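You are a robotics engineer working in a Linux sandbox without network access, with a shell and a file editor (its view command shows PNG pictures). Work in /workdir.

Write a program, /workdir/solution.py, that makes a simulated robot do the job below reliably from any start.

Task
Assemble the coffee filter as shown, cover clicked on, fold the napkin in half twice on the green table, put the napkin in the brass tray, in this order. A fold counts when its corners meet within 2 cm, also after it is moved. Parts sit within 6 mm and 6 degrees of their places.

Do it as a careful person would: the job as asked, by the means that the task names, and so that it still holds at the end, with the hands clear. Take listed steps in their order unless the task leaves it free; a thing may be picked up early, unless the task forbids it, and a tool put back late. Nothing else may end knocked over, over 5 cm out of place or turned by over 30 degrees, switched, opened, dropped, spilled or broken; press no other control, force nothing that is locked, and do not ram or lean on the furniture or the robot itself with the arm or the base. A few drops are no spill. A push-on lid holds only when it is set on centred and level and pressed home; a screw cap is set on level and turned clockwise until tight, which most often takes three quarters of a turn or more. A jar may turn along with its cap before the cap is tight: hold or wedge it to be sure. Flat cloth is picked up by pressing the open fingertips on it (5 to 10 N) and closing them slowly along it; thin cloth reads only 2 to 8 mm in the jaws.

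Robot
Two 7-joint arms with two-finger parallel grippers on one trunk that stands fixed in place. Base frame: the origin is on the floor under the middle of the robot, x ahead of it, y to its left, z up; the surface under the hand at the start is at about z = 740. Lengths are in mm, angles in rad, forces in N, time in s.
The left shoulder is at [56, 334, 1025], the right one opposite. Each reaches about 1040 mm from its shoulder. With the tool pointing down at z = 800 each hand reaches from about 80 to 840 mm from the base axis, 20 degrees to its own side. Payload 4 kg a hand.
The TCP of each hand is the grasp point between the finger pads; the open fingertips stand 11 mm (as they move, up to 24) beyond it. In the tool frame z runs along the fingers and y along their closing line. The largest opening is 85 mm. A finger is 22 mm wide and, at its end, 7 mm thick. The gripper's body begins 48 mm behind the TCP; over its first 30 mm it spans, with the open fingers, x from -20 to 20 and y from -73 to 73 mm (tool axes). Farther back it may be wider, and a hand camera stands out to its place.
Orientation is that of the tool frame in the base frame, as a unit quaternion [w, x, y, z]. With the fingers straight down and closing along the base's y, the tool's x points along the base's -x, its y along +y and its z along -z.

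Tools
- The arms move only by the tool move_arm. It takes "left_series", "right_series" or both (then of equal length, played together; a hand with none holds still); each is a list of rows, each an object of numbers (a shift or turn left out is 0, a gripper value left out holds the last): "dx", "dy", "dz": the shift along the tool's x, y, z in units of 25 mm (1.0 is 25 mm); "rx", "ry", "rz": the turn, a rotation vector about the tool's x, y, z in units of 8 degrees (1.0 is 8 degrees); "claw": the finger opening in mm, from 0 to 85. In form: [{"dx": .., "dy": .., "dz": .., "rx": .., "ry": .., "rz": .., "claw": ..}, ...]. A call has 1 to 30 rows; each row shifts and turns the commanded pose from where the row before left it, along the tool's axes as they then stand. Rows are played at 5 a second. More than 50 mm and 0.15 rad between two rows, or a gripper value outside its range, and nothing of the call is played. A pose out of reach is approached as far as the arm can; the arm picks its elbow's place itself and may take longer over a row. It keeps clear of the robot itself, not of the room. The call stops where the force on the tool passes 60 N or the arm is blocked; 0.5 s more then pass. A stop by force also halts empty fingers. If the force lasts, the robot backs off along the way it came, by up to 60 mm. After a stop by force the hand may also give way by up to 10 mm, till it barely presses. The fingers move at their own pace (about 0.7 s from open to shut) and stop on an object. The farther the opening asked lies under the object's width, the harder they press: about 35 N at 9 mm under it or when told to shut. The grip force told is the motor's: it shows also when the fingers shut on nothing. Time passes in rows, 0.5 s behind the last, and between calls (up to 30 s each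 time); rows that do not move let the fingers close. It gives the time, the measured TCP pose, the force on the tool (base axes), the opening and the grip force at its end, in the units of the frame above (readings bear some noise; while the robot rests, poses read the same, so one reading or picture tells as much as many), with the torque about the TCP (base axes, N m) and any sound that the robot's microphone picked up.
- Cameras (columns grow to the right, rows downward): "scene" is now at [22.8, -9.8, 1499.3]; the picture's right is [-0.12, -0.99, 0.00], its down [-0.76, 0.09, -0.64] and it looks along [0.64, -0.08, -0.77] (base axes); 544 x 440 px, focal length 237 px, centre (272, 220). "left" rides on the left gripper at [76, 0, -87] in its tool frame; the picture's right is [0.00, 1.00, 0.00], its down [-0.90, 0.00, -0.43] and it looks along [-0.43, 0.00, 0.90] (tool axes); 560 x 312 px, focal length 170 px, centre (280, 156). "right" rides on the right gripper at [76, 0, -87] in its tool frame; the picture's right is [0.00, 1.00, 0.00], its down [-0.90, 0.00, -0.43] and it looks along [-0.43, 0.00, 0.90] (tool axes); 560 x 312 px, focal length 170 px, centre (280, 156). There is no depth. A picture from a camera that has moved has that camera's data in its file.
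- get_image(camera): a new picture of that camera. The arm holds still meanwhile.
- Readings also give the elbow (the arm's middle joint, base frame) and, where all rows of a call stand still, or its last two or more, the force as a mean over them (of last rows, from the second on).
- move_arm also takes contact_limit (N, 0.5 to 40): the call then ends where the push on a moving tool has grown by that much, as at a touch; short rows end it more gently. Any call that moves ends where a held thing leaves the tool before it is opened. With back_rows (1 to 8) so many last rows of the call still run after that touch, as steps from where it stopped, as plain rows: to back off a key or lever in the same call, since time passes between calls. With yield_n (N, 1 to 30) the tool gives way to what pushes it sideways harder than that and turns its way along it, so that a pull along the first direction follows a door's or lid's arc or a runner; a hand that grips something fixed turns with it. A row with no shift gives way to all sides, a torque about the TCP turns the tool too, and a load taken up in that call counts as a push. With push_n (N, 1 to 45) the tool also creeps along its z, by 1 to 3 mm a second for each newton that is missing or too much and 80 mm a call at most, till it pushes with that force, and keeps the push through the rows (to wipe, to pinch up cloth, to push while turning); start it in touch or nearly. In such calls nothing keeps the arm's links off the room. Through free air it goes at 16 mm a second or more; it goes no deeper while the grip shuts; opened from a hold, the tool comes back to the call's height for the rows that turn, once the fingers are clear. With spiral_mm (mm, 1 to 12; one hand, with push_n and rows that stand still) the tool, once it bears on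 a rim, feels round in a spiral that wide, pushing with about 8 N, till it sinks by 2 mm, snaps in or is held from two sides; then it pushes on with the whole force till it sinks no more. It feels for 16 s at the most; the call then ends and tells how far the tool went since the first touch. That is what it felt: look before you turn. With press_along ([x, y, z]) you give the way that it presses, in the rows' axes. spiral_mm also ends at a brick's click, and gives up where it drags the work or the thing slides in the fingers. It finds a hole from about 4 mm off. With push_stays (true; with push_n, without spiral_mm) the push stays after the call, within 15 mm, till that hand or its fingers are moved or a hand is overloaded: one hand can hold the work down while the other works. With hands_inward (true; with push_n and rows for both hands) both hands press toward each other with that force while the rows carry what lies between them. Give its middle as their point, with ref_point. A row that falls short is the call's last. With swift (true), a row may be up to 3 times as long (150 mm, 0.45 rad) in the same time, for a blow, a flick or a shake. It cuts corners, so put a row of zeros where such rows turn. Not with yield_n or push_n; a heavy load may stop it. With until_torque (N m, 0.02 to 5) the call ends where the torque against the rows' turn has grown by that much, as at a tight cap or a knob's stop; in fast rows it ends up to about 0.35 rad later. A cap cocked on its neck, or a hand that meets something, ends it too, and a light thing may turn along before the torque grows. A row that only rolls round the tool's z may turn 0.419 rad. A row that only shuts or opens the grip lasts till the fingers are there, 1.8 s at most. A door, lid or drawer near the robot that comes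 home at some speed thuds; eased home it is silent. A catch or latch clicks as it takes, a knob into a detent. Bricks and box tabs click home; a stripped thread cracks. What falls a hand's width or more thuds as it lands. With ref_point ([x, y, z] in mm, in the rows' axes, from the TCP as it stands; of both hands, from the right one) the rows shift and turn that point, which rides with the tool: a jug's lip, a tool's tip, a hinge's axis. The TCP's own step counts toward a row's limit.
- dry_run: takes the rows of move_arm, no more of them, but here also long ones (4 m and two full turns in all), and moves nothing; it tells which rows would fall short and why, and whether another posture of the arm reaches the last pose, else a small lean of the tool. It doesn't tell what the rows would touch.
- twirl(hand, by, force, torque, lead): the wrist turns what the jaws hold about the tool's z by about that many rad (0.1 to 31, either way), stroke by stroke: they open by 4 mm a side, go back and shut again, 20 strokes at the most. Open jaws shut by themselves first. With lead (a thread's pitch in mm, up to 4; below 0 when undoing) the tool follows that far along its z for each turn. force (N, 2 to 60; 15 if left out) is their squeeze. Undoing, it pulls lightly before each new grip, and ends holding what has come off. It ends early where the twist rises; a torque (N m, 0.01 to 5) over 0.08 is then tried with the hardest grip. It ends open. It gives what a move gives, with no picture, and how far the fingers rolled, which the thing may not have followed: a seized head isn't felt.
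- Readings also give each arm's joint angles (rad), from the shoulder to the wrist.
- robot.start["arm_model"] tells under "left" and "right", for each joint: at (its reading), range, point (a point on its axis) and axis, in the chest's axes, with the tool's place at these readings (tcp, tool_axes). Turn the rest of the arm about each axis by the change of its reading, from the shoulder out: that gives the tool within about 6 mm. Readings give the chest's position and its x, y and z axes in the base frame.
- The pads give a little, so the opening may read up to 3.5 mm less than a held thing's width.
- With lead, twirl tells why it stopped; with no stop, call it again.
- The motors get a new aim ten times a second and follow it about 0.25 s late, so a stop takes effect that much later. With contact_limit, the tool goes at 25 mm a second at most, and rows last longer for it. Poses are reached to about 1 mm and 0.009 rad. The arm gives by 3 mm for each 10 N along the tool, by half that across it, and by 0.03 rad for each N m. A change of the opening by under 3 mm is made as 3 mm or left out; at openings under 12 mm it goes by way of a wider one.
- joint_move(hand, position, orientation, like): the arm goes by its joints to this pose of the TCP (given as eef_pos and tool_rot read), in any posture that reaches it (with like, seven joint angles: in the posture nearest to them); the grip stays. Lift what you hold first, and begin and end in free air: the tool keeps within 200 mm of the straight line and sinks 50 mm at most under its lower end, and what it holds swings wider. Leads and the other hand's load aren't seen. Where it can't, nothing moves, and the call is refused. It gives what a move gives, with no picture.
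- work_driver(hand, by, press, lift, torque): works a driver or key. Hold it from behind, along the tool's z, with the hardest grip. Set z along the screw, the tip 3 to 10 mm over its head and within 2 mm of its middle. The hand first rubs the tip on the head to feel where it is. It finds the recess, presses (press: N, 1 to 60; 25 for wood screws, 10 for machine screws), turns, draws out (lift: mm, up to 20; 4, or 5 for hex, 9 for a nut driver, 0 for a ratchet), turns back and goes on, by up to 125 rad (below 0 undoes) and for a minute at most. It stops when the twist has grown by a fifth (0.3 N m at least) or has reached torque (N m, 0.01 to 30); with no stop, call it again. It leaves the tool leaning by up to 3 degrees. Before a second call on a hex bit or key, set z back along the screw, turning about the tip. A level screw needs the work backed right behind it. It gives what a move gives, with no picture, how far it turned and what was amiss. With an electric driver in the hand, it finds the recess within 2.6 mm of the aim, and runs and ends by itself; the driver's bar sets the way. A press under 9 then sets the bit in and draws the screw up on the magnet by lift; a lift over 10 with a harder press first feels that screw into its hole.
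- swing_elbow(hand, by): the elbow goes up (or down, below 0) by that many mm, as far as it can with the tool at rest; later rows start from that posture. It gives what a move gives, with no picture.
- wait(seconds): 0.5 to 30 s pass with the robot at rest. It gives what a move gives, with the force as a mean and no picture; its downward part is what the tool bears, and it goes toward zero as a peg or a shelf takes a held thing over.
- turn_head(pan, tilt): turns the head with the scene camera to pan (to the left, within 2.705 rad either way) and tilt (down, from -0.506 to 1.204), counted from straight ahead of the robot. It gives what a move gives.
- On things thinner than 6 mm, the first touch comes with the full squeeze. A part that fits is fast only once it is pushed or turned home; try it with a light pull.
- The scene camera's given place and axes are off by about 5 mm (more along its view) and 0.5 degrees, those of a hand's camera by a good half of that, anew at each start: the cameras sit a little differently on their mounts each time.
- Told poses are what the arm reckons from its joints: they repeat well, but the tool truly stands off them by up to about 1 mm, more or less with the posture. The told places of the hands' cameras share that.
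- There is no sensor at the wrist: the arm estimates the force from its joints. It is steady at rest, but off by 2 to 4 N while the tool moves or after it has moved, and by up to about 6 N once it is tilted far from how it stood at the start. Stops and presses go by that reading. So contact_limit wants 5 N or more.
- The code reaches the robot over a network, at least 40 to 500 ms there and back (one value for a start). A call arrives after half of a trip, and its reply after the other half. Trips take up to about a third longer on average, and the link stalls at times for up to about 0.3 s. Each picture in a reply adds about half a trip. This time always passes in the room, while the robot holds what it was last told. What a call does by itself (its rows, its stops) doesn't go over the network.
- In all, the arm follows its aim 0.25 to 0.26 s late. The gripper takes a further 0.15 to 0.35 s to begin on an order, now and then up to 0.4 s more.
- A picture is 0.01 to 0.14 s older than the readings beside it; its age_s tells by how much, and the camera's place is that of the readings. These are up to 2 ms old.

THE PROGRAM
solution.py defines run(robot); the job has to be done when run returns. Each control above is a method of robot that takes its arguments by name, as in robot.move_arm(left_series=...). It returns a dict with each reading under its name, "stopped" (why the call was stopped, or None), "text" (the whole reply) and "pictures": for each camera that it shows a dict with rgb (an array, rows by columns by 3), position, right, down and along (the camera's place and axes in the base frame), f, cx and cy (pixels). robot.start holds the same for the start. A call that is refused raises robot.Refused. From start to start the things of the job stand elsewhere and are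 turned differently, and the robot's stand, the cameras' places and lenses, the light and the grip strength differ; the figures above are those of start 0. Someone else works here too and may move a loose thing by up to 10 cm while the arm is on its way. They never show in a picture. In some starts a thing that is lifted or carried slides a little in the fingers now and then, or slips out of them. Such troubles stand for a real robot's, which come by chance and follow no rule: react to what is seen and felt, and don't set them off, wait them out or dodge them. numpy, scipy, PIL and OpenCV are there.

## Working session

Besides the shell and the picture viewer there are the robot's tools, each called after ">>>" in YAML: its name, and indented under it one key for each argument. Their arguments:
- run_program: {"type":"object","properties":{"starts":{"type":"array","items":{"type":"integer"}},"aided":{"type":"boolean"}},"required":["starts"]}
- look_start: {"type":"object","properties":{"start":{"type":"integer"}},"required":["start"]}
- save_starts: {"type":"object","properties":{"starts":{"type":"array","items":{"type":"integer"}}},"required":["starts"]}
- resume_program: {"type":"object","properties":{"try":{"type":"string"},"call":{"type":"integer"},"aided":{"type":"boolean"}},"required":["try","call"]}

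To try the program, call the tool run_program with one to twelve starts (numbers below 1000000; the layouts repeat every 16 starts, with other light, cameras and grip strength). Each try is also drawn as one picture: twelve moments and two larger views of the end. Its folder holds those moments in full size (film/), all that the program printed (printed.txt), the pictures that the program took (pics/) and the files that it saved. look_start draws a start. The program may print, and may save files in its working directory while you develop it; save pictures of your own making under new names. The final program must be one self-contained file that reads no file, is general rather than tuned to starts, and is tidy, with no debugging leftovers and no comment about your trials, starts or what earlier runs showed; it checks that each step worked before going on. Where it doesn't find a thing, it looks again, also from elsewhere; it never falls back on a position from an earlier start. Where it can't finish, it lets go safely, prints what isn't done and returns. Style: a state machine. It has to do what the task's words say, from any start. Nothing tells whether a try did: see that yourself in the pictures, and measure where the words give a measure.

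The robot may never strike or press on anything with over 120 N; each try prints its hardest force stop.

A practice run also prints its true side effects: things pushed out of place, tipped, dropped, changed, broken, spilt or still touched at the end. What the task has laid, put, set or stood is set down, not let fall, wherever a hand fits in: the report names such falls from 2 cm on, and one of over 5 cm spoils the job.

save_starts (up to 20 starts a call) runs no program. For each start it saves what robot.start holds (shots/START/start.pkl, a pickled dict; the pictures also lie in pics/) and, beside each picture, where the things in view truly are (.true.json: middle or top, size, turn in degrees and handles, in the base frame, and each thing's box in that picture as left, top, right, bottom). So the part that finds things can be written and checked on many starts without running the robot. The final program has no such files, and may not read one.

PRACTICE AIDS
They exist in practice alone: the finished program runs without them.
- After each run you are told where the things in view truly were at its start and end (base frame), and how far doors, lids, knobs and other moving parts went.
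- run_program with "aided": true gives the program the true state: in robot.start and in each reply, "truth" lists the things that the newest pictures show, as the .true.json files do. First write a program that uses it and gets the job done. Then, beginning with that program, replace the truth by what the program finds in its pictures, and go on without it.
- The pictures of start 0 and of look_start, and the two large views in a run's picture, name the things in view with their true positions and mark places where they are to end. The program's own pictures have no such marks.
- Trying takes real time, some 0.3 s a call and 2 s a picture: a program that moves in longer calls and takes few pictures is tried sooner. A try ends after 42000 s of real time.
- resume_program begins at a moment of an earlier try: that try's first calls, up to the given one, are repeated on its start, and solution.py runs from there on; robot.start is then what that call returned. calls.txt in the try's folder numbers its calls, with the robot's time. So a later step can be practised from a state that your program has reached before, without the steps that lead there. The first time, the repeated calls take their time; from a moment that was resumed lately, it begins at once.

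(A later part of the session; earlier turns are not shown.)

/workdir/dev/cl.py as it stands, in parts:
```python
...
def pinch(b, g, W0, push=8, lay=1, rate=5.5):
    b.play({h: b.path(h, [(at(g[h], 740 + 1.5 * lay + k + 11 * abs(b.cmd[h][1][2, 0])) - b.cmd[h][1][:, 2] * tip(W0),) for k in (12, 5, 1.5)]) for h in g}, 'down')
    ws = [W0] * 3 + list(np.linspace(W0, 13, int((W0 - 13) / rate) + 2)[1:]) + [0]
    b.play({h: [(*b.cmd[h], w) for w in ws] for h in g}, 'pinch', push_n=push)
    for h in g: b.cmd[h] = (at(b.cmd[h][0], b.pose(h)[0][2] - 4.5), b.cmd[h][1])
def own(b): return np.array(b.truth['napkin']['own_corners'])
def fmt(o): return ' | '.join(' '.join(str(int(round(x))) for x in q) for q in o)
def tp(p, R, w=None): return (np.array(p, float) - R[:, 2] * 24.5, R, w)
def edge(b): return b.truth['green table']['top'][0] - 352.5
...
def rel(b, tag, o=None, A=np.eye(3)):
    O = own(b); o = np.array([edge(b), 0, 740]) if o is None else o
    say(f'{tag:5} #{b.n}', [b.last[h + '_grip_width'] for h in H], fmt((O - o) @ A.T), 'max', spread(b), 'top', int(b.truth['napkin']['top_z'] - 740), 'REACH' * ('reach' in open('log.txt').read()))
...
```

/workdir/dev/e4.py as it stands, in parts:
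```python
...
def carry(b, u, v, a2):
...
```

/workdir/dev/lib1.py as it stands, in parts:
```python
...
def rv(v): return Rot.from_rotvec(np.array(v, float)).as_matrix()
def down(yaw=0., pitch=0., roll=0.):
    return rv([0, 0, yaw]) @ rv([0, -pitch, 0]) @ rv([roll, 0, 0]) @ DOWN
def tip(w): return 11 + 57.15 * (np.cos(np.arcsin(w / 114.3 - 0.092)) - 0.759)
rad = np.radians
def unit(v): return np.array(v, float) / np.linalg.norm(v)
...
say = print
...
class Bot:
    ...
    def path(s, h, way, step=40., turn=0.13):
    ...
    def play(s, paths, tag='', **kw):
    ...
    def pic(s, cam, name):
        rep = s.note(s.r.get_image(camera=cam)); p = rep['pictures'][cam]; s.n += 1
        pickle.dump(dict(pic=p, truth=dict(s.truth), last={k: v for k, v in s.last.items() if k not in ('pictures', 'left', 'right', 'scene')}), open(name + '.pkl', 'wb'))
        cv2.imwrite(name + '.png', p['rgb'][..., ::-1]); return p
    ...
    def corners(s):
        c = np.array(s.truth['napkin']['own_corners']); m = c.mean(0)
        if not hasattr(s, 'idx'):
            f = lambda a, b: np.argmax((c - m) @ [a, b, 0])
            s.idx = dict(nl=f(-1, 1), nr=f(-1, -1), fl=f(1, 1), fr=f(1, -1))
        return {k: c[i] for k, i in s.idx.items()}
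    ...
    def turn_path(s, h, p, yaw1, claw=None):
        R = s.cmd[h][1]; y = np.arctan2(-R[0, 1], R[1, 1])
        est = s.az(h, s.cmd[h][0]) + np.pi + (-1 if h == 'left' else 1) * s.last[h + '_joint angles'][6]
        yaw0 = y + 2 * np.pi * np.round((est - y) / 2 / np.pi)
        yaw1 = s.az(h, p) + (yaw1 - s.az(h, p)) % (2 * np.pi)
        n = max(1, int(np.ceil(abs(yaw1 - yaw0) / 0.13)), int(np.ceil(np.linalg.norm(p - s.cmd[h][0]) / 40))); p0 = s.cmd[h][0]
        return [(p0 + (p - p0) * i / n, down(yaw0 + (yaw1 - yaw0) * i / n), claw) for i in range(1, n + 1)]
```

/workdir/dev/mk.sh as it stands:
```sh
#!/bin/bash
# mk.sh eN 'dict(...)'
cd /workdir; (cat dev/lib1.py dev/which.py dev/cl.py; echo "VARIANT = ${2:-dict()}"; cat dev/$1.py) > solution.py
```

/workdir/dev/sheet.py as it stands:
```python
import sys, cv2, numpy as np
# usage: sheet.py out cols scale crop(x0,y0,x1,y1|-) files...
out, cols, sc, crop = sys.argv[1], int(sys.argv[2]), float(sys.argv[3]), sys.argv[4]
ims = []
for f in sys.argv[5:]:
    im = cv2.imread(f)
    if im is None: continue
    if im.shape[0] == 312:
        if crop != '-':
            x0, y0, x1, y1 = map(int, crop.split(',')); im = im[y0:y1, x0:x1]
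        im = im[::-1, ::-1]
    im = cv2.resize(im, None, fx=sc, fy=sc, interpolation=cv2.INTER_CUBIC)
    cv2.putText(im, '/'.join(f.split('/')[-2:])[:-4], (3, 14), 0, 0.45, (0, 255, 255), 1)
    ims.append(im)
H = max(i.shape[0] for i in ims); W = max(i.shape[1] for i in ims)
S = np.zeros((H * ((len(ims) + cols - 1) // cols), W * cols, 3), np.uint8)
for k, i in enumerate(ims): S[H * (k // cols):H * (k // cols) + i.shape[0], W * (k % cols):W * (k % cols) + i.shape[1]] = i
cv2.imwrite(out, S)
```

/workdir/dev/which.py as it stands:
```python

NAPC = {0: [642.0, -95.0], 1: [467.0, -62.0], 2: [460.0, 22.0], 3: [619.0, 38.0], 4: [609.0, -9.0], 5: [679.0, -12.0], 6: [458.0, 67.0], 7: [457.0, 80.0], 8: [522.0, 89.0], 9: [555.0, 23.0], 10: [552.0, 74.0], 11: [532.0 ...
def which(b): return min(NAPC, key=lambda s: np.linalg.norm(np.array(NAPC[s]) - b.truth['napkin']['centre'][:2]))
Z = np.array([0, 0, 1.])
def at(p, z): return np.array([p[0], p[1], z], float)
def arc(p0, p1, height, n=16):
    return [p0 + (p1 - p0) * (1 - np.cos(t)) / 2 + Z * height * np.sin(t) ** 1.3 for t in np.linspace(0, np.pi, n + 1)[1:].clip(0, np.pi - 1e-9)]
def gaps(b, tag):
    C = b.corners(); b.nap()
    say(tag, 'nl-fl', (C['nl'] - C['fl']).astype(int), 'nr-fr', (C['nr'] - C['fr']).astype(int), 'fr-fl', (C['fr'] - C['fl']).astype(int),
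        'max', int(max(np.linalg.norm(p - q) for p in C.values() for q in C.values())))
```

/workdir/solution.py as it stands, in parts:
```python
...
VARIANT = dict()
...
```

```bash
cd /workdir; cat > dev/e21.py <<'E'
V = dict(start=1, stop=9, ang=20, yR=20, over=34, th=50, off=22, deep=22, rise=16, w=60, lowz=-28, lL=0, lR=20, ins=22, sh=280, roll=0)
V.update(VARIANT)
a1 = rad(90 - V['ang']); n = np.array([np.cos(a1), np.sin(a1), 0]); d = np.cross(n, Z)
def fold1x(b):
    C = b.corners(); u = unit(at(C['fr'] + C['fl'] - C['nr'] - C['nl'], 0)); v = np.cross(Z, u); a = np.arctan2(u[1], u[0]); W0 = 56; xe = edge(b); c = sum(C.values()) / 4
    r = 171.5 - V['ins']; g = {h: c + sg[h] * r * v for h in H}
    b.play({h: b.turn_path(h, at(g[h], 850), a + rad(90), W0) for h in H}, 'to')
    pinch(b, g, W0)
    end = np.array([xe - V['over'], V['yR'], 740]) + n * 158 + d * 175.5; L = 230; c1 = end - n * L
    def pose(h, c, a, z, t=1):
        v = np.array([-np.sin(a), np.cos(a), 0])
        return tp(at(c + sg[h] * r * v, 740 + z), rv(v * t * rad(V['lL'] if h == 'left' else -V['lR'])) @ down(a + rad(90)))
    b.play({h: b.path(h, [pose(h, c, a, 40, 0), pose(h, c, a, 190, 0)], 25) + [pose(h, c + (c1 - c) * t, a + (a1 - a) * t, 190, min(1, 1.3 * t)) for t in (1 - np.cos(np.linspace(0, np.pi, 21)[1:])) / 2] for h in H}, 'lift')
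    b.play({h: b.path(h, [pose(h, c1 + n * s, a1, z) for s, z in [(0, 175), (15, 158), (55, 140), (200, 16), (L, 12)]], 20) for h in H}, 'lay')
    b.play({'right': [(*b.cmd['right'], 20)]}, 'open')
    b.play({'right': b.path('right', [(b.cmd['right'][0] + Z * 40,), (b.cmd['right'][0] + Z * 110 - n * 120,)], 25)}, 'up')
    b.pic('right', 'f1'); O = own(b); say('T-B', fmt(np.array([O[0] - O[3], O[1] - O[2]]) @ np.array([d, n]).T)); rel(b, 'fold1')
def face(b, K, tag, first=True):
    xe = edge(b); R = rv(rad(V['th']) * X) @ down(np.pi); w = V['w']; up = -R[:, 1] * np.sign(-R[2, 1])
    low = np.array([xe - V['off'], K[1] + V['deep'], 740 + V['lowz']])
    def pose(low, w): return (low + up * w / 2 - R[:, 2] * tip(w), R, w)
    b.play({'right': b.path('right', [(pose(low - Y * 45, w)[0] + Z * 60, R, w)] * first + [pose(low - Y * 45, w)])}, 'lean')
    b.play({'right': b.path('right', [pose(low, w)], 20)}, 'in'); b.pic('right', tag + '0')
    low1 = at(low, 740 + V['rise']) + Y * V.get('push', 3)
    b.play({'right': b.path('right', [pose(low1, w)], 10)}, 'rise'); b.pic('right', tag + '1')
    b.play({'right': [pose(low1, x) for x in (50, 40, 30, 21, 13)] + [(pose(low1, 2)[0], R, 0)] + [(pose(low1, 2)[0], R, 0)] * 3}, 'shut'); b.pic('right', tag + '2'); rel(b, 'grip', low1)
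def run(robot):
    b = Bot(robot); say(VARIANT)
    if V['start'] > 1: b.pic('scene', 's')
    if V['start'] <= 1: robot.turn_head(pan=0, tilt=1.1); b.n += 1; fold1x(b)
    if V['start'] <= 2 <= V['stop']: face(b, own(b)[0], 'g')
    if V['start'] <= 3 <= V['stop']:
        P = dict(b.cmd)
        def way(h, pts): return [(P[h][0] + d * s + Z * (z - 14), P[h][1]) for s, z in pts]
        def step(name, pts, cam='scene'):
            b.play({h: b.path(h, way(h, pts), 25) for h in H}, name); b.pic(cam, name); rel(b, name)
        step('w1', [(10, 60), (60, 200)]); step('w2', [(0, 370), (-80, 370), (-80, 300)])
        step('w3', [(60, 240), (V['sh'] - 30, 120), (V['sh'] - 10, 110)]); step('w4', [(190, 145), (150, 145), (60, 85), (15, 40)]); step('w5', [(0, 14)], 'right'); b.pic('scene', 'w6')
E
dev/mk.sh e21
```

```text
(no output)
```

>>> run_program:
  starts: [9]
  aided: true

```text
start 9: the program ran to its end; ended at 64 s after 28 calls; force stops 0; side effects: cf napkin is still touched; picture: runs/044_start9/film.png
truly, at the start (base frame, mm): drip saucer middle [650.0, 302.0, 746.0], turned 10.0 degrees; filter pot middle [634.0, 467.0, 770.0], turned 102.0 degrees; coffee chamber middle [385.0, 354.0, 773.0], turned 152.0 degrees; plunger middle [542.0, 271.0, 756.0], turned -29.0 degrees; filter cover middle [418.0, 506.0, 752.0], turned -131.0 degrees; napkin middle [555.0, 23.0, 740.0], its own corners [[371.0, 192.0, 741.0], [389.0, -150.0, 741.0], [730.0, -139.0, 741.0], [712.0, 203.0, 741.0]], 100% lying open; green table top [662.0, 50.0, 740.0], turned -90.0 degrees; tray top [460.0, -294.0, 744.0], turned -91.0 degrees; brass tray middle [460.0, -294.0, 751.0], turned -91.0 degrees; leaflet middle [832.0, 348.0, 873.0], turned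 -89.0 degrees
truly, at the end (base frame, mm): drip saucer middle [650.0, 302.0, 746.0], turned 10.0 degrees; filter pot middle [634.0, 467.0, 770.0], turned 102.0 degrees; coffee chamber middle [385.0, 354.0, 773.0], turned 152.0 degrees; plunger middle [542.0, 271.0, 756.0], turned -29.0 degrees; filter cover middle [418.0, 506.0, 752.0], turned -131.0 degrees; napkin middle [450.0, 120.0, 748.0], its own corners [[298.0, 51.0, 774.0], [381.0, 72.0, 741.0], [375.0, 126.0, 741.0], [498.0, 128.0, 743.0]], 32% lying open; green table top [662.0, 50.0, 740.0], turned -90.0 degrees; brass tray middle [460.0, -294.0, 751.0], turned -91.0 degrees
{}
T-B -16 1 | -17 -20
fold1 #10 [2.0, 20.1] -32 49 -7 | 286 -80 1 | 308 -67 1 | -16 42 -2 max 359 top 28 
grip  #17 [2.0, 1.4] 10 -22 19 | 304 -156 -15 | 330 -141 -15 | 6 -32 -17 max 343 top 35 
w1    #19 [2.0, 1.4] 44 32 220 | 216 -41 1 | 244 -31 1 | 102 182 54 max 302 top 220 
w2    #21 [2.0, 1.4] -86 79 320 | -20 107 -7 | -2 148 -24 | -24 243 159 max 360 top 320 
w3    #23 [2.0, 1.4] 242 -41 130 | 74 73 2 | 68 127 1 | 240 118 4 max 274 top 130 
w4    #25 [2.0, 1.4] 2 46 60 | 72 73 2 | 68 126 1 | 198 128 3 max 219 top 60 
w5    #27 [2.0, 1.4] -12 51 34 | 72 72 1 | 66 126 1 | 188 128 3 max 216 top 34
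```

```bash
cd /workdir/runs/044_start9; python3 ../../dev/sheet.py /tmp/a.png 2 1.3 - f1.png g0.png g1.png g2.png
```

```text
(no output)
```

View /tmp/a.png

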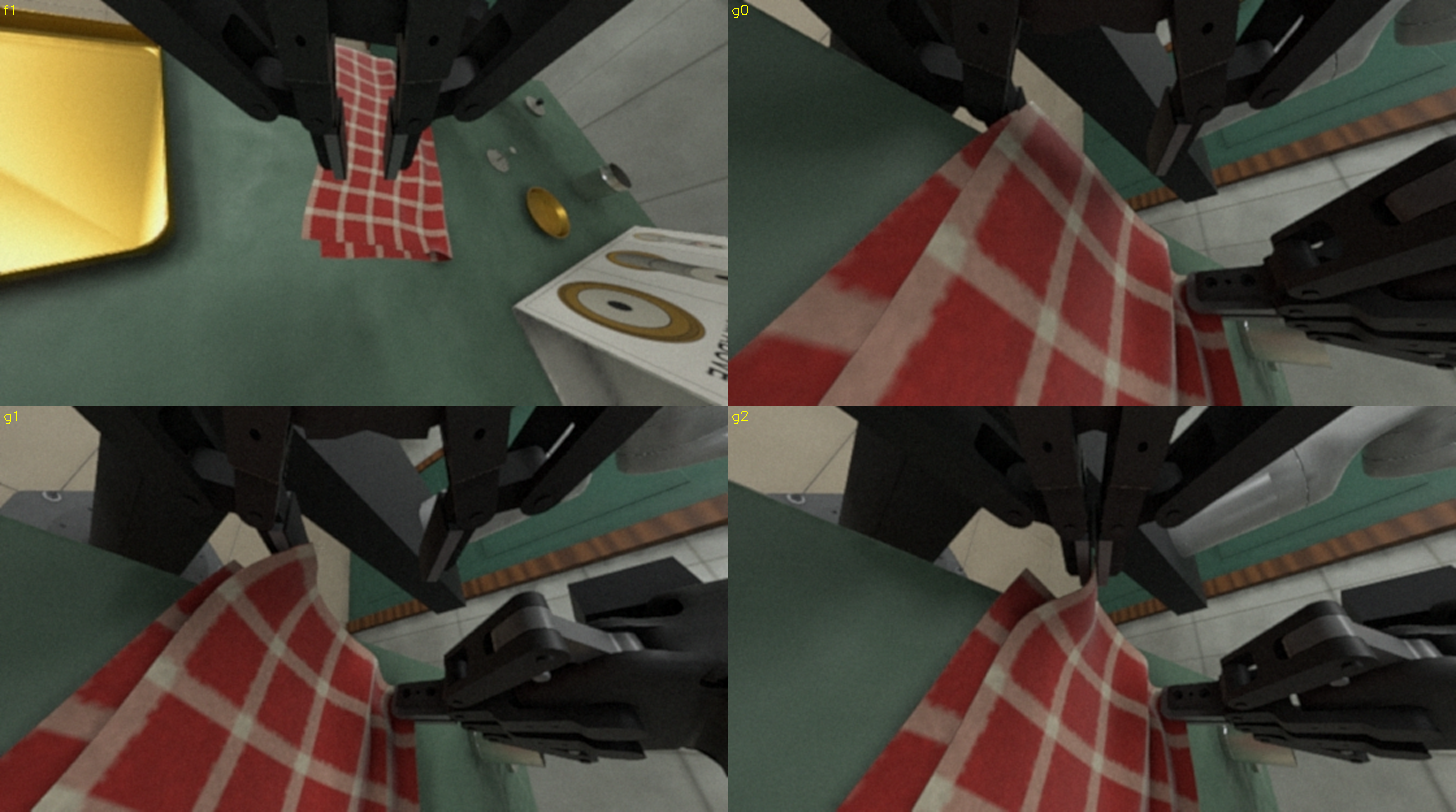

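```bash
cd /workdir
cat > dev/e22.py <<'E'
V = dict(start=1, stop=9, ang=50, ang2=15, yR=130, over=40, th=50, gam=22, gam2=12, rise=14, w=56, lowz=-24, sh=280, dn=24, dd=12)
V.update(VARIANT)
def frame(ang): n = np.array([np.sin(rad(ang)), np.cos(rad(ang)), 0]); return n, np.cross(n, Z)
def fold1w(b):
    C = b.corners(); u = unit(at(C['fr'] + C['fl'] - C['nr'] - C['nl'], 0)); v = np.cross(Z, u); a = np.arctan2(u[1], u[0]); W0 = 56; xe = edge(b); c = sum(C.values()) / 4
    g = {h: c + sg[h] * 149.5 * v for h in H}; yc = V['yR'] - 127
    b.play({h: b.turn_path(h, at(g[h], 850), a + sg[h] * rad(90), W0) for h in H}, 'to')
    pinch(b, g, W0)
    def pose(h, L, ang, z): return tp(at(L + frame(ang)[1] * 299 * (h == 'right'), 740 + z), down(sg[h] * rad(90) + rad(90 - ang)))
    def way(h, pts): return [pose(h, np.array([xe + s, yc + 149.5, 0]), 90, z) for s, z in pts]
    b.play({h: b.path(h, [(at(g[h], 805),), (at(g[h], 942),)] + way(h, [(-25, 185), (-25, 125)]), 25) for h in H}, 'lift')
    n, d = frame(V['ang']); L0 = np.array([xe + 65, yc + 149.5, 740]); L1 = np.array([xe - V['over'], V['yR'], 740]) + 135 * n + 20 * d
    b.play({h: b.path(h, way(h, [(30, 70), (65, 14)]), 20) + [pose(h, L0 + (L1 - L0) * t, 90 + (V['ang'] - 90) * t, 13) for t in np.linspace(0, 1, 15)[1:]] for h in H}, 'lay')
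    b.play({'right': [(*b.cmd['right'], 20)]}, 'open')
    b.play({'right': b.path('right', [(b.cmd['right'][0] + Z * 40,), (b.cmd['right'][0] + Z * 130 - n * 60,)], 25)}, 'up')
    b.pic('right', 'f1'); O = own(b); say('T-B', fmt(np.array([O[0] - O[3], O[1] - O[2]]) @ np.array([d, n]).T)); rel(b, 'fold1')
def face(b, ks, ang, gam, tag, first=True):
    xe = edge(b); n, d = frame(ang); O = own(b)[ks]; K = at(n * (O @ n).max() + d * (O @ d).max(), 740)
    R = rv(-rad(gam) * Z) @ rv(rad(V['th']) * X) @ down(np.pi); w = V['w']; up = -R[:, 1] * np.sign(-R[2, 1]); e = frame(gam)[0]
    want = K + n * V['dn'] + d * V['dd']; low = at(want, 740 + V['lowz']); low[0] = min(low[0], xe - 15)
    def pose(low, w): return (low + up * w / 2 - R[:, 2] * tip(w), R, w)
    if first: b.play({'right': b.turn_path('right', b.cmd['right'][0] + Z * 30, np.pi - rad(gam), w)}, 'turn')
    b.play({'right': b.path('right', [(pose(low - e * 52, w)[0] + Z * 70, R, w)] * first + [pose(low - e * 52, w)])}, 'lean')
    b.play({'right': b.path('right', [pose(low, w)], 20)}, 'in'); b.pic('right', tag + '0')
    low1 = at(want, 740 + V['rise'])
    b.play({'right': b.path('right', [pose(at(low, 745), w), pose(low1, w)], 10)}, 'rise'); b.pic('right', tag + '1')
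    b.play({'right': [pose(low1, x) for x in (48, 39, 30, 21, 13)] + [(pose(low1, 2)[0], R, 0)] * 4}, 'shut'); b.pic('right', tag + '2'); rel(b, 'grip', low1, np.array([d, n, Z]))
def run(robot):
    b = Bot(robot); say(VARIANT)
    if V['start'] > 1: b.pic('scene', 's')
    if V['start'] <= 1: robot.turn_head(pan=0, tilt=1.1); b.n += 1; fold1w(b)
    if V['start'] <= 2 <= V['stop']: face(b, [0, 3], V['ang'], V['gam'], 'g')
    if V['start'] <= 3 <= V['stop']:
        P = dict(b.cmd); xe = edge(b); K = np.array([xe - V['over'], V['yR'], 740.])
        def way(h, pts):
            out = []
            for s, z, ang in pts:
                Q = rv(rad(V['ang'] - ang) * Z); out.append((K + Q @ (P[h][0] - K) + frame(ang)[1] * s + Z * (z - 14), Q @ P[h][1]))
            return out
        def step(name, pts, cam='scene'):
            b.play({h: b.path(h, way(h, pts), 25) for h in H}, name); b.pic(cam, name); rel(b, name)
        A, B = V['ang'], V['ang2']
        step('w1', [(10, 60, A), (60, 200, A)]); step('w2', [(40, 370, A), (-55, 370, B), (-55, 300, B)])
        step('w3', [(60, 240, B), (V['sh'] - 30, 120, B), (V['sh'] - 10, 110, B)]); step('w4', [(190, 145, B), (150, 145, B), (60, 85, B), (15, 40, B)]); step('w5', [(0, 14, B)], 'right'); b.pic('scene', 'w6')
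E
dev/mk.sh e22
```

```text
(no output)
```

>>> run_program:
  starts: [9]
  aided: true

```text
start 9: the program ran to its end; ended at 70 s after 29 calls; force stops 0; side effects: cf napkin is still touched; picture: runs/045_start9/film.png
truly, at the start (base frame, mm): drip saucer middle [650.0, 302.0, 746.0], turned 10.0 degrees; filter pot middle [634.0, 467.0, 770.0], turned 102.0 degrees; coffee chamber middle [385.0, 354.0, 773.0], turned 152.0 degrees; plunger middle [542.0, 271.0, 756.0], turned -29.0 degrees; filter cover middle [418.0, 506.0, 752.0], turned -131.0 degrees; napkin middle [555.0, 23.0, 740.0], its own corners [[371.0, 192.0, 741.0], [389.0, -150.0, 741.0], [730.0, -139.0, 741.0], [712.0, 203.0, 741.0]], 100% lying open; green table top [662.0, 50.0, 740.0], turned -90.0 degrees; tray top [460.0, -294.0, 744.0], turned -91.0 degrees; brass tray middle [460.0, -294.0, 751.0], turned -91.0 degrees; leaflet middle [832.0, 348.0, 873.0], turned -89.0 degrees
truly, at the end (base frame, mm): drip saucer middle [650.0, 302.0, 746.0], turned 10.0 degrees; filter pot middle [634.0, 467.0, 770.0], turned 102.0 degrees; coffee chamber middle [385.0, 354.0, 773.0], turned 152.0 degrees; plunger middle [542.0, 271.0, 756.0], turned -29.0 degrees; filter cover middle [418.0, 506.0, 752.0], turned -131.0 degrees; napkin middle [414.0, 182.0, 746.0], its own corners [[273.0, 138.0, 768.0], [381.0, 106.0, 741.0], [363.0, 131.0, 741.0], [293.0, 139.0, 771.0]], 31% lying open; green table top [662.0, 50.0, 740.0], turned -90.0 degrees; tray top [460.0, -294.0, 744.0], turned -91.0 degrees
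{}
T-B -18 5 | -21 -15
fold1 #10 [2.0, 20.1] -38 148 -22 | 158 -128 1 | 184 -134 1 | -30 131 -14 max 359 top 29 
grip  #18 [2.0, 2.0] -16 -29 13 | 306 -51 -13 | 327 -35 -13 | 2 -23 16 max 344 top 34 
w1    #20 [2.0, 2.0] 6 87 214 | 112 -61 1 | 138 -66 1 | 22 78 216 max 293 top 220 
w2    #22 [2.0, 2.0] -90 152 314 | -28 128 29 | -26 138 13 | -70 153 317 max 308 top 320 
w3    #24 [2.0, 2.0] 224 67 124 | 74 106 1 | 54 130 1 | 244 68 127 max 236 top 130 
w4    #26 [2.0, 2.0] -22 134 54 | 72 106 1 | 54 131 1 | -2 135 57 max 111 top 60 
w5    #28 [2.0, 2.0] -36 138 28 | 72 106 1 | 54 131 1 | -16 139 31 max 115 top 34
```

```bash
cd /workdir/runs/045_start9; python3 ../../dev/sheet.py /tmp/a.png 2 1.3 - f1.png g0.png g2.png w5.png; python3 ../../dev/sheet.py /tmp/b.png 3 1.5 100,120,420,400 w1.png w2.png w3.png w4.png w6.png; grep -a "fold1\|lay" ../040_start9/printed.txt ../040_start9/log.txt ../037_start11/printed.txt | cut -c1-200
```

```text
../040_start9/printed.txt:fold1 9 T-B -12 7 0 | -7 6 0 edge 50 top 20
../040_start9/log.txt:#6 28.4 lay left at [508.3 132.8 775.6] err [-1.2  0.8 -0.9] 0.3deg F [1.4, -0.1, -0.7] w 2.0 g 28.3
../040_start9/log.txt:#6 28.4 lay right at [ 508.5 -123.5  774. ] err [-1.  -0.5 -2.5] 0.3deg F [0.3, -0.4, -0.6] w 2.0 g 28.4
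../037_start11/printed.txt:fold1 #9 [20.5, 20.1] -30 118 -8 | -32 -226 -10 | -28 -233 -11 | -26 108 -7 max 351 top 15.0 
```

View /tmp/a.png

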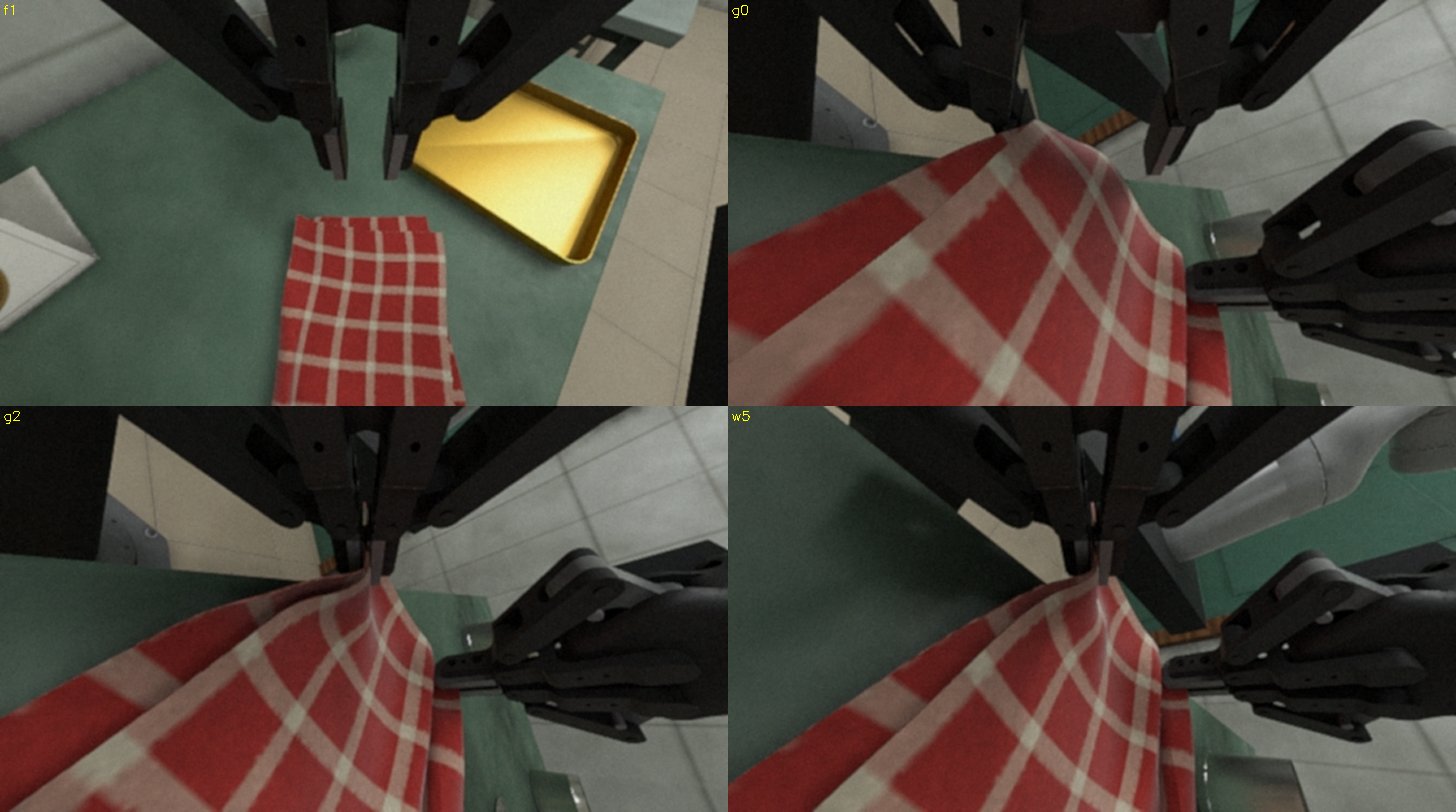

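View /tmp/b.png

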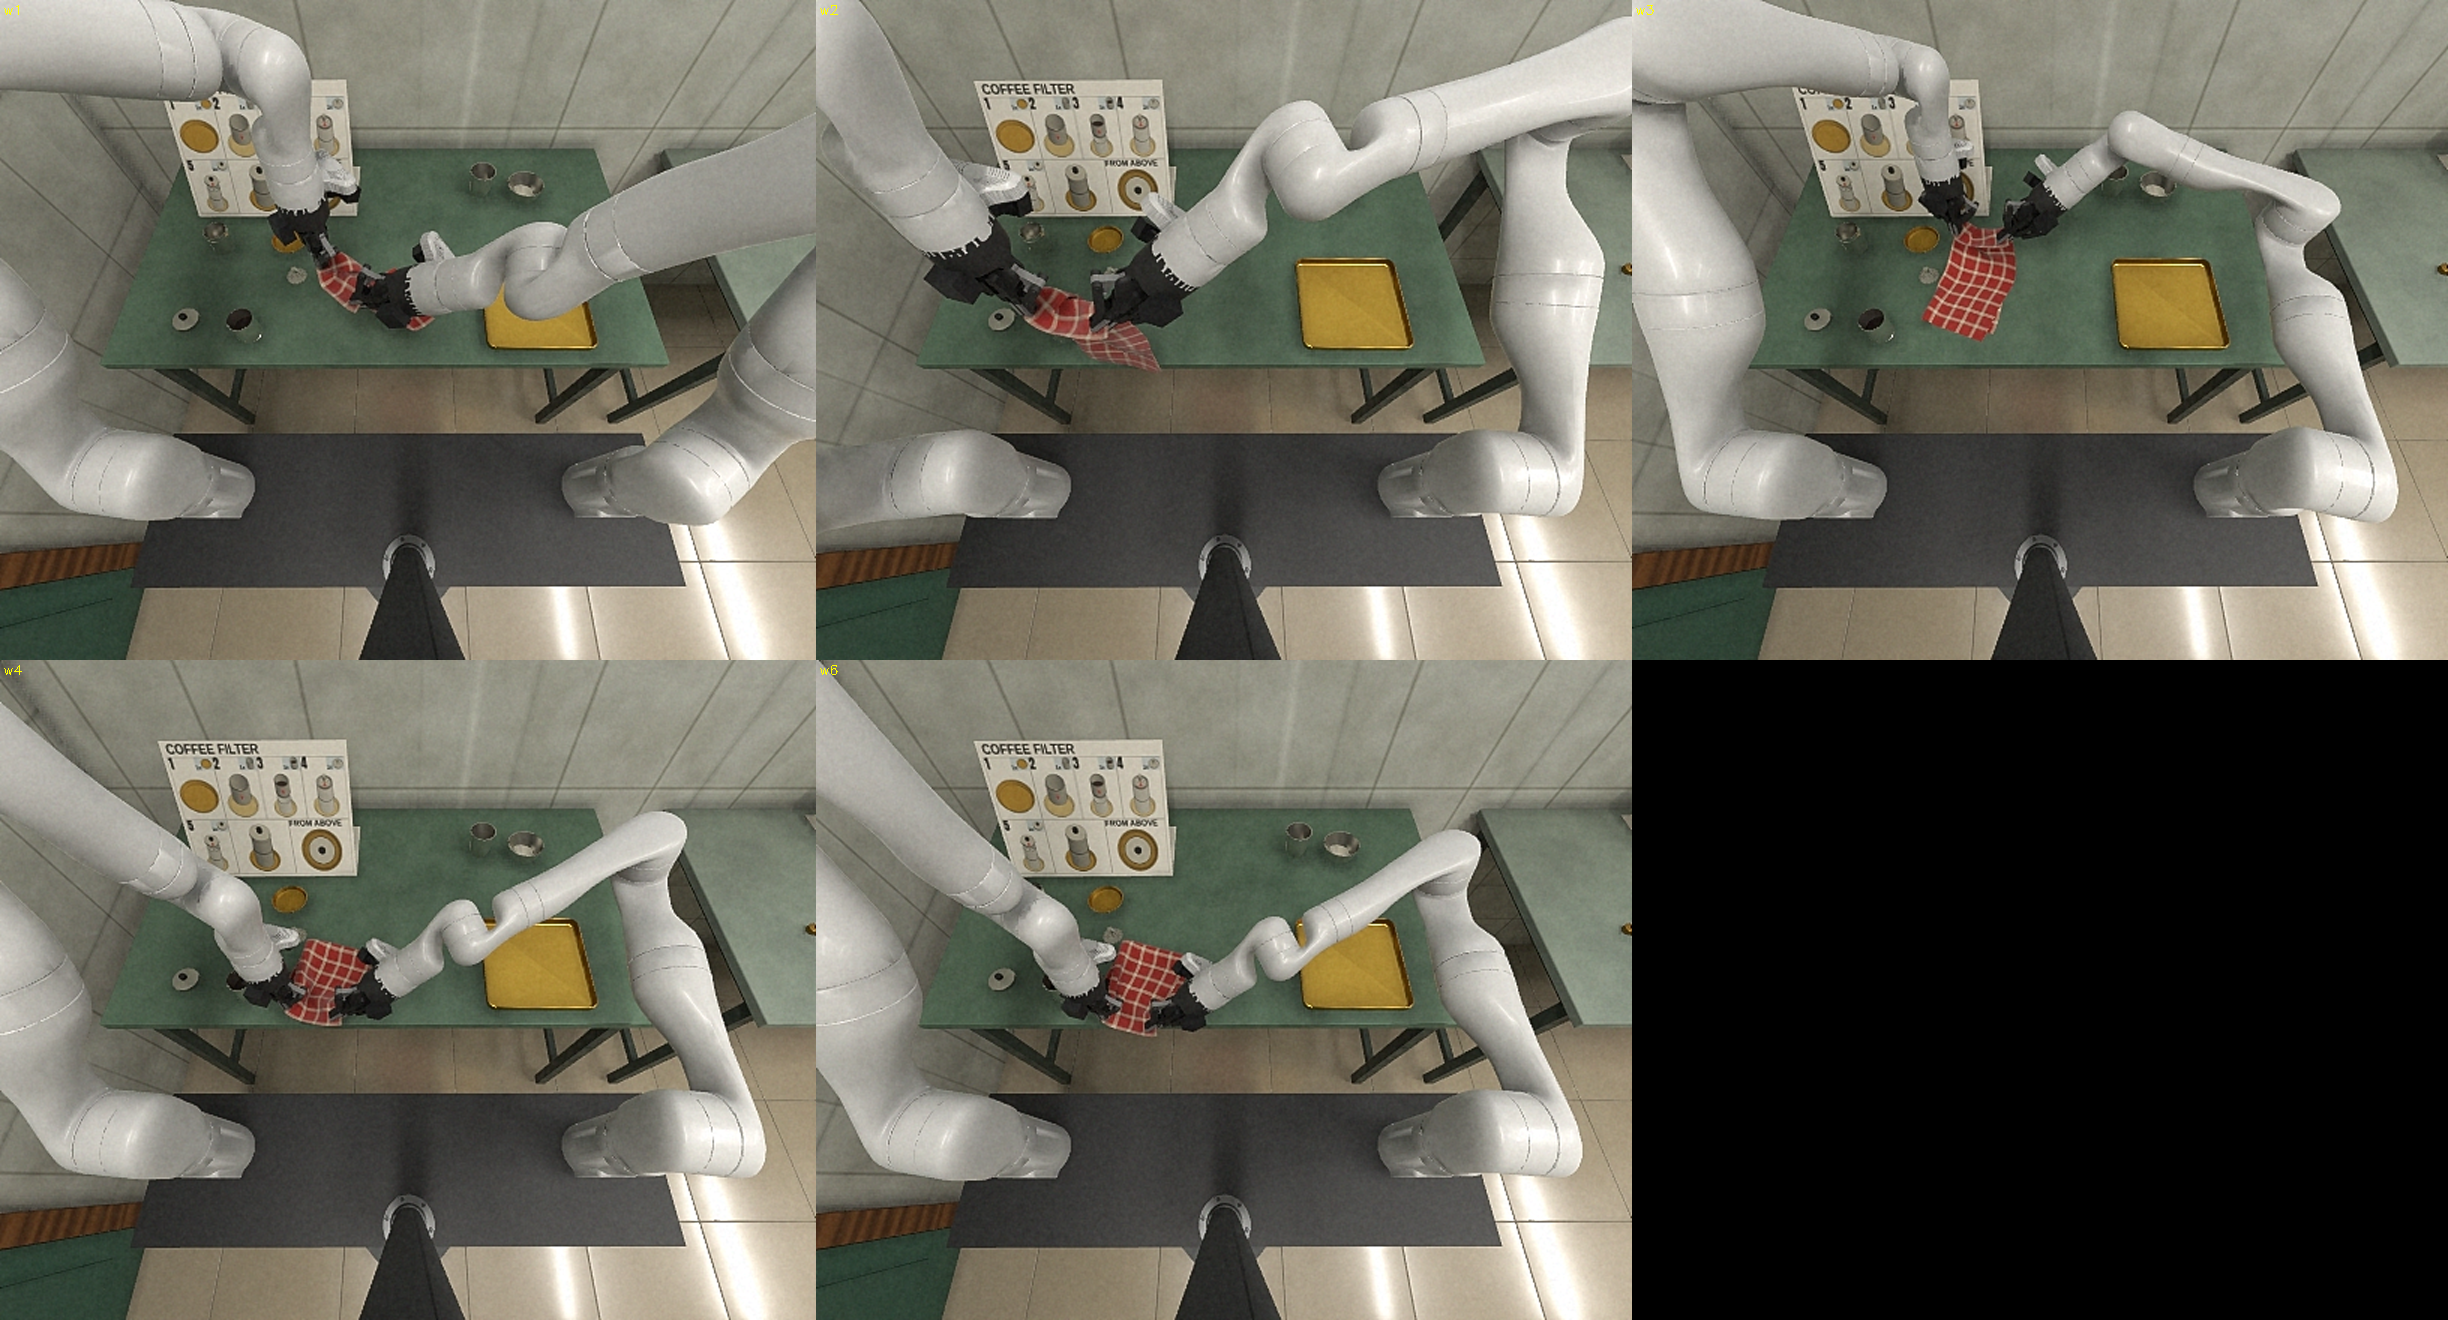

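```bash
cd /workdir
cat runs/031_start11/printed.txt | cut -c1-220; cat dev/e15.py; cat dev/sheet.py
```

```text
{'start': 2, 'tests': [(8, 3, 35, 35, -12), (8, 3, 35, 45, 12), (8, 1, 35, 35, -12), (8, 1, 35, 45, 12), (3, 3, 35, 35, -12), (3, 3, 35, 45, 12), (20, 3, 35, 35, -12), (20, 3, 35, 45, 12), (8, 12, 35, 35, -12), (8, 12, 3
8 3 35 35 -12 hand 1 -11 0 F -1 2 10 bottom 1 -10 0 top 2 -10 2
8 3 35 45 12 hand 0 12 0 F 0 -4 6 bottom 0 13 0 top 1 12 0
8 1 35 35 -12 hand 2 -11 0 F -1 2 9 bottom 2 -10 0 top 2 -11 0
8 1 35 45 12 hand 1 12 0 F 0 -4 6 bottom 1 11 0 top 1 12 0
3 3 35 35 -12 hand 0 -11 1 F 0 0 2 bottom 0 -11 0 top 0 -12 0
3 3 35 45 12 hand 0 12 0 F -1 -4 2 bottom -1 9 0 top 0 9 0
20 3 35 35 -12 hand 3 -8 0 F -1 4 20 bottom 2 -8 0 top 3 -8 0
20 3 35 45 12 hand 3 11 0 F -1 -7 20 bottom 2 11 0 top 2 12 0
8 12 35 35 -12 hand 0 -10 0 F 1 1 6 bottom 2 -11 0 top 1 -11 0
8 12 35 45 12 hand 1 12 0 F 0 -5 6 bottom 1 12 0 top 0 11 0
8 3 15 25 -12 hand 1 -11 0 F 0 2 7 bottom 2 -9 0 top 1 -10 0
8 3 15 35 12 hand 1 12 0 F -2 -4 7 bottom 3 11 0 top 2 11 0
V = dict(w0=56, push=8, edge=1, inn=22, d=1, hang=75, roll=12, dv=0, skew=2.5, bias=-1.8, start=1, stop=9, lean=0)
V.update(VARIANT)
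H = ('left', 'right'); sg = dict(left=1, right=-1)
def pinch(b, g, W0, push=8, lay=1, side=None):
    b.play({h: b.path(h, [(at(g[h], 740 + 1.5 * lay + k + 11 * abs(b.cmd[h][1][2, 0])) - b.cmd[h][1][:, 2] * tip(W0),) for k in (12, 5, 1.5)]) for h in g}, 'down')
    ws = [W0] * 3 + list(np.linspace(W0, 13, int((W0 - 13) / 5.5) + 2)[1:]) + [0]
    b.play({h: [(b.cmd[h][0] + (W0 - max(w, 4)) / 2 * np.array((side or {}).get(h, [0, 0, 0])), b.cmd[h][1], w) for w in ws] for h in g}, 'pinch', push_n=push)
    for h in g: b.cmd[h] = (at(b.cmd[h][0], b.pose(h)[0][2] - 4.5), b.cmd[h][1])
def own(b): return np.array(b.truth['napkin']['own_corners'])
def fmt(o): return ' | '.join(' '.join(str(int(round(x))) for x in q) for q in o)
def fold1(b):
    C = b.corners(); u = unit(at(C['fr'] + C['fl'] - C['nr'] - C['nl'], 0)); v = np.cross(Z, u); a = np.arctan2(u[1], u[0])
    N = dict(left='nl', right='nr'); F = dict(left='fl', right='fr'); W0 = 56
    g = {h: (C[N[h]] + C[F[h]]) / 2 - sg[h] * 22 * v + u * (V['bias'] + sg[h] * V['skew']) for h in H}
    b.play({h: b.turn_path(h, at(g[h], 850), a + sg[h] * rad(90), W0) for h in H}, 'to')
    pinch(b, g, W0)
    def way(h, pts): return [(at(g[h] + u * s, 764.5 + z),) for s, z in pts]
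    s0 = -185
    b.play({h: b.path(h, way(h, [(0, 40), (0, 178), (s0, 185)]), 25) for h in H}, 'lift')
    b.play({h: b.path(h, way(h, [(s0 + s, z) for s, z in [(10, 160), (45, 135), (185, 14), (200, 12)]]), 20) for h in H}, 'lay')
    w = [b.last[h + '_grip_width'] for h in H]
    b.play({h: [(*b.cmd[h], 20)] for h in H}, 'open')
    b.play({h: b.path(h, [(b.cmd[h][0] + Z * 40,), (b.cmd[h][0] + Z * 100 - u * 80,)], 25) for h in H}, 'up')
    b.pic('right', 'f1'); C = b.corners(); say('call', b.n, w, 'top-bottom', fmt([(C[N[h]] - C[F[h]]) @ np.array([-u, v, Z]).T for h in H]), b.truth['napkin']['top_z'])
def fold2(b):
    O = own(b); L = (O[0] + O[3]) / 2; Rr = (O[1] + O[2]) / 2
    v = unit(at(L - Rr, 0)); u = np.cross(v, Z); a = np.arctan2(u[1], u[0]); h = 'right'; M = np.array([u, v, Z]).T
    b.play({'left': b.path('left', [(np.array([450, 300, 950.]),)]), h: b.turn_path(h, at(Rr, 830), a + np.pi, 0)}, 'turn')
    for k, (F, step, du, dv, d) in enumerate(V['tests']):
        O = own(b); c = (O[1] + O[2]) / 2; g = c + u * du + v * dv
        b.play({h: b.path(h, [(at(g, 766.5 + 12),), (at(g, 766.5 + 1),)])}, 'down')
        n = int(abs(d) / step)
        b.play({h: [(*b.cmd[h], None)] * 4 + [(b.cmd[h][0] + v * d * (i + 1) / n, b.cmd[h][1], None) for i in range(n)]}, 'drag', push_n=F)
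        p = b.pose(h)[0]; f = np.array(b.last[h + '_force']) @ M
        b.pic(h, f'd{k}'); D = (own(b) - O) @ M
        say(F, step, du, dv, d, 'hand', fmt([(p - at(g, 765.5)) @ M]), 'F', fmt([f]), 'bottom', fmt([D[2]]), 'top', fmt([D[1]]))
        b.play({h: [(b.cmd[h][0] + Z * (10 + F * .4), b.cmd[h][1], None), (b.cmd[h][0] + Z * 40, b.cmd[h][1], None)]}, 'up')
        b.cmd[h] = (b.pose(h)[0], b.cmd[h][1]); b.pic(h, f'u{k}')
def run(robot):
    b = Bot(robot); say(VARIANT)
    if V['start'] > 1: b.pic('scene', 's')
    if V['start'] <= 1: fold1(b)
    if V['start'] <= 2 <= V['stop']: fold2(b)
import sys, cv2, numpy as np
# usage: sheet.py out cols scale crop(x0,y0,x1,y1|-) files...
out, cols, sc, crop = sys.argv[1], int(sys.argv[2]), float(sys.argv[3]), sys.argv[4]
ims = []
for f in sys.argv[5:]:
    im = cv2.imread(f)
    if im is None: continue
    if im.shape[0] == 312:
        if crop != '-':
            x0, y0, x1, y1 = map(int, crop.split(',')); im = im[y0:y1, x0:x1]
        im = im[::-1, ::-1]
    im = cv2.resize(im, None, fx=sc, fy=sc, interpolation=cv2.INTER_CUBIC)
    cv2.putText(im, '/'.join(f.split('/')[-2:])[:-4], (3, 14), 0, 0.45, (0, 255, 255), 1)
    ims.append(im)
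H = max(i.shape[0] for i in ims); W = max(i.shape[1] for i in ims)
S = np.zeros((H * ((len(ims) + cols - 1) // cols), W * cols, 3), np.uint8)
for k, i in enumerate(ims): S[H * (k // cols):H * (k // cols) + i.shape[0], W * (k % cols):W * (k % cols) + i.shape[1]] = i
cv2.imwrite(out, S)
```

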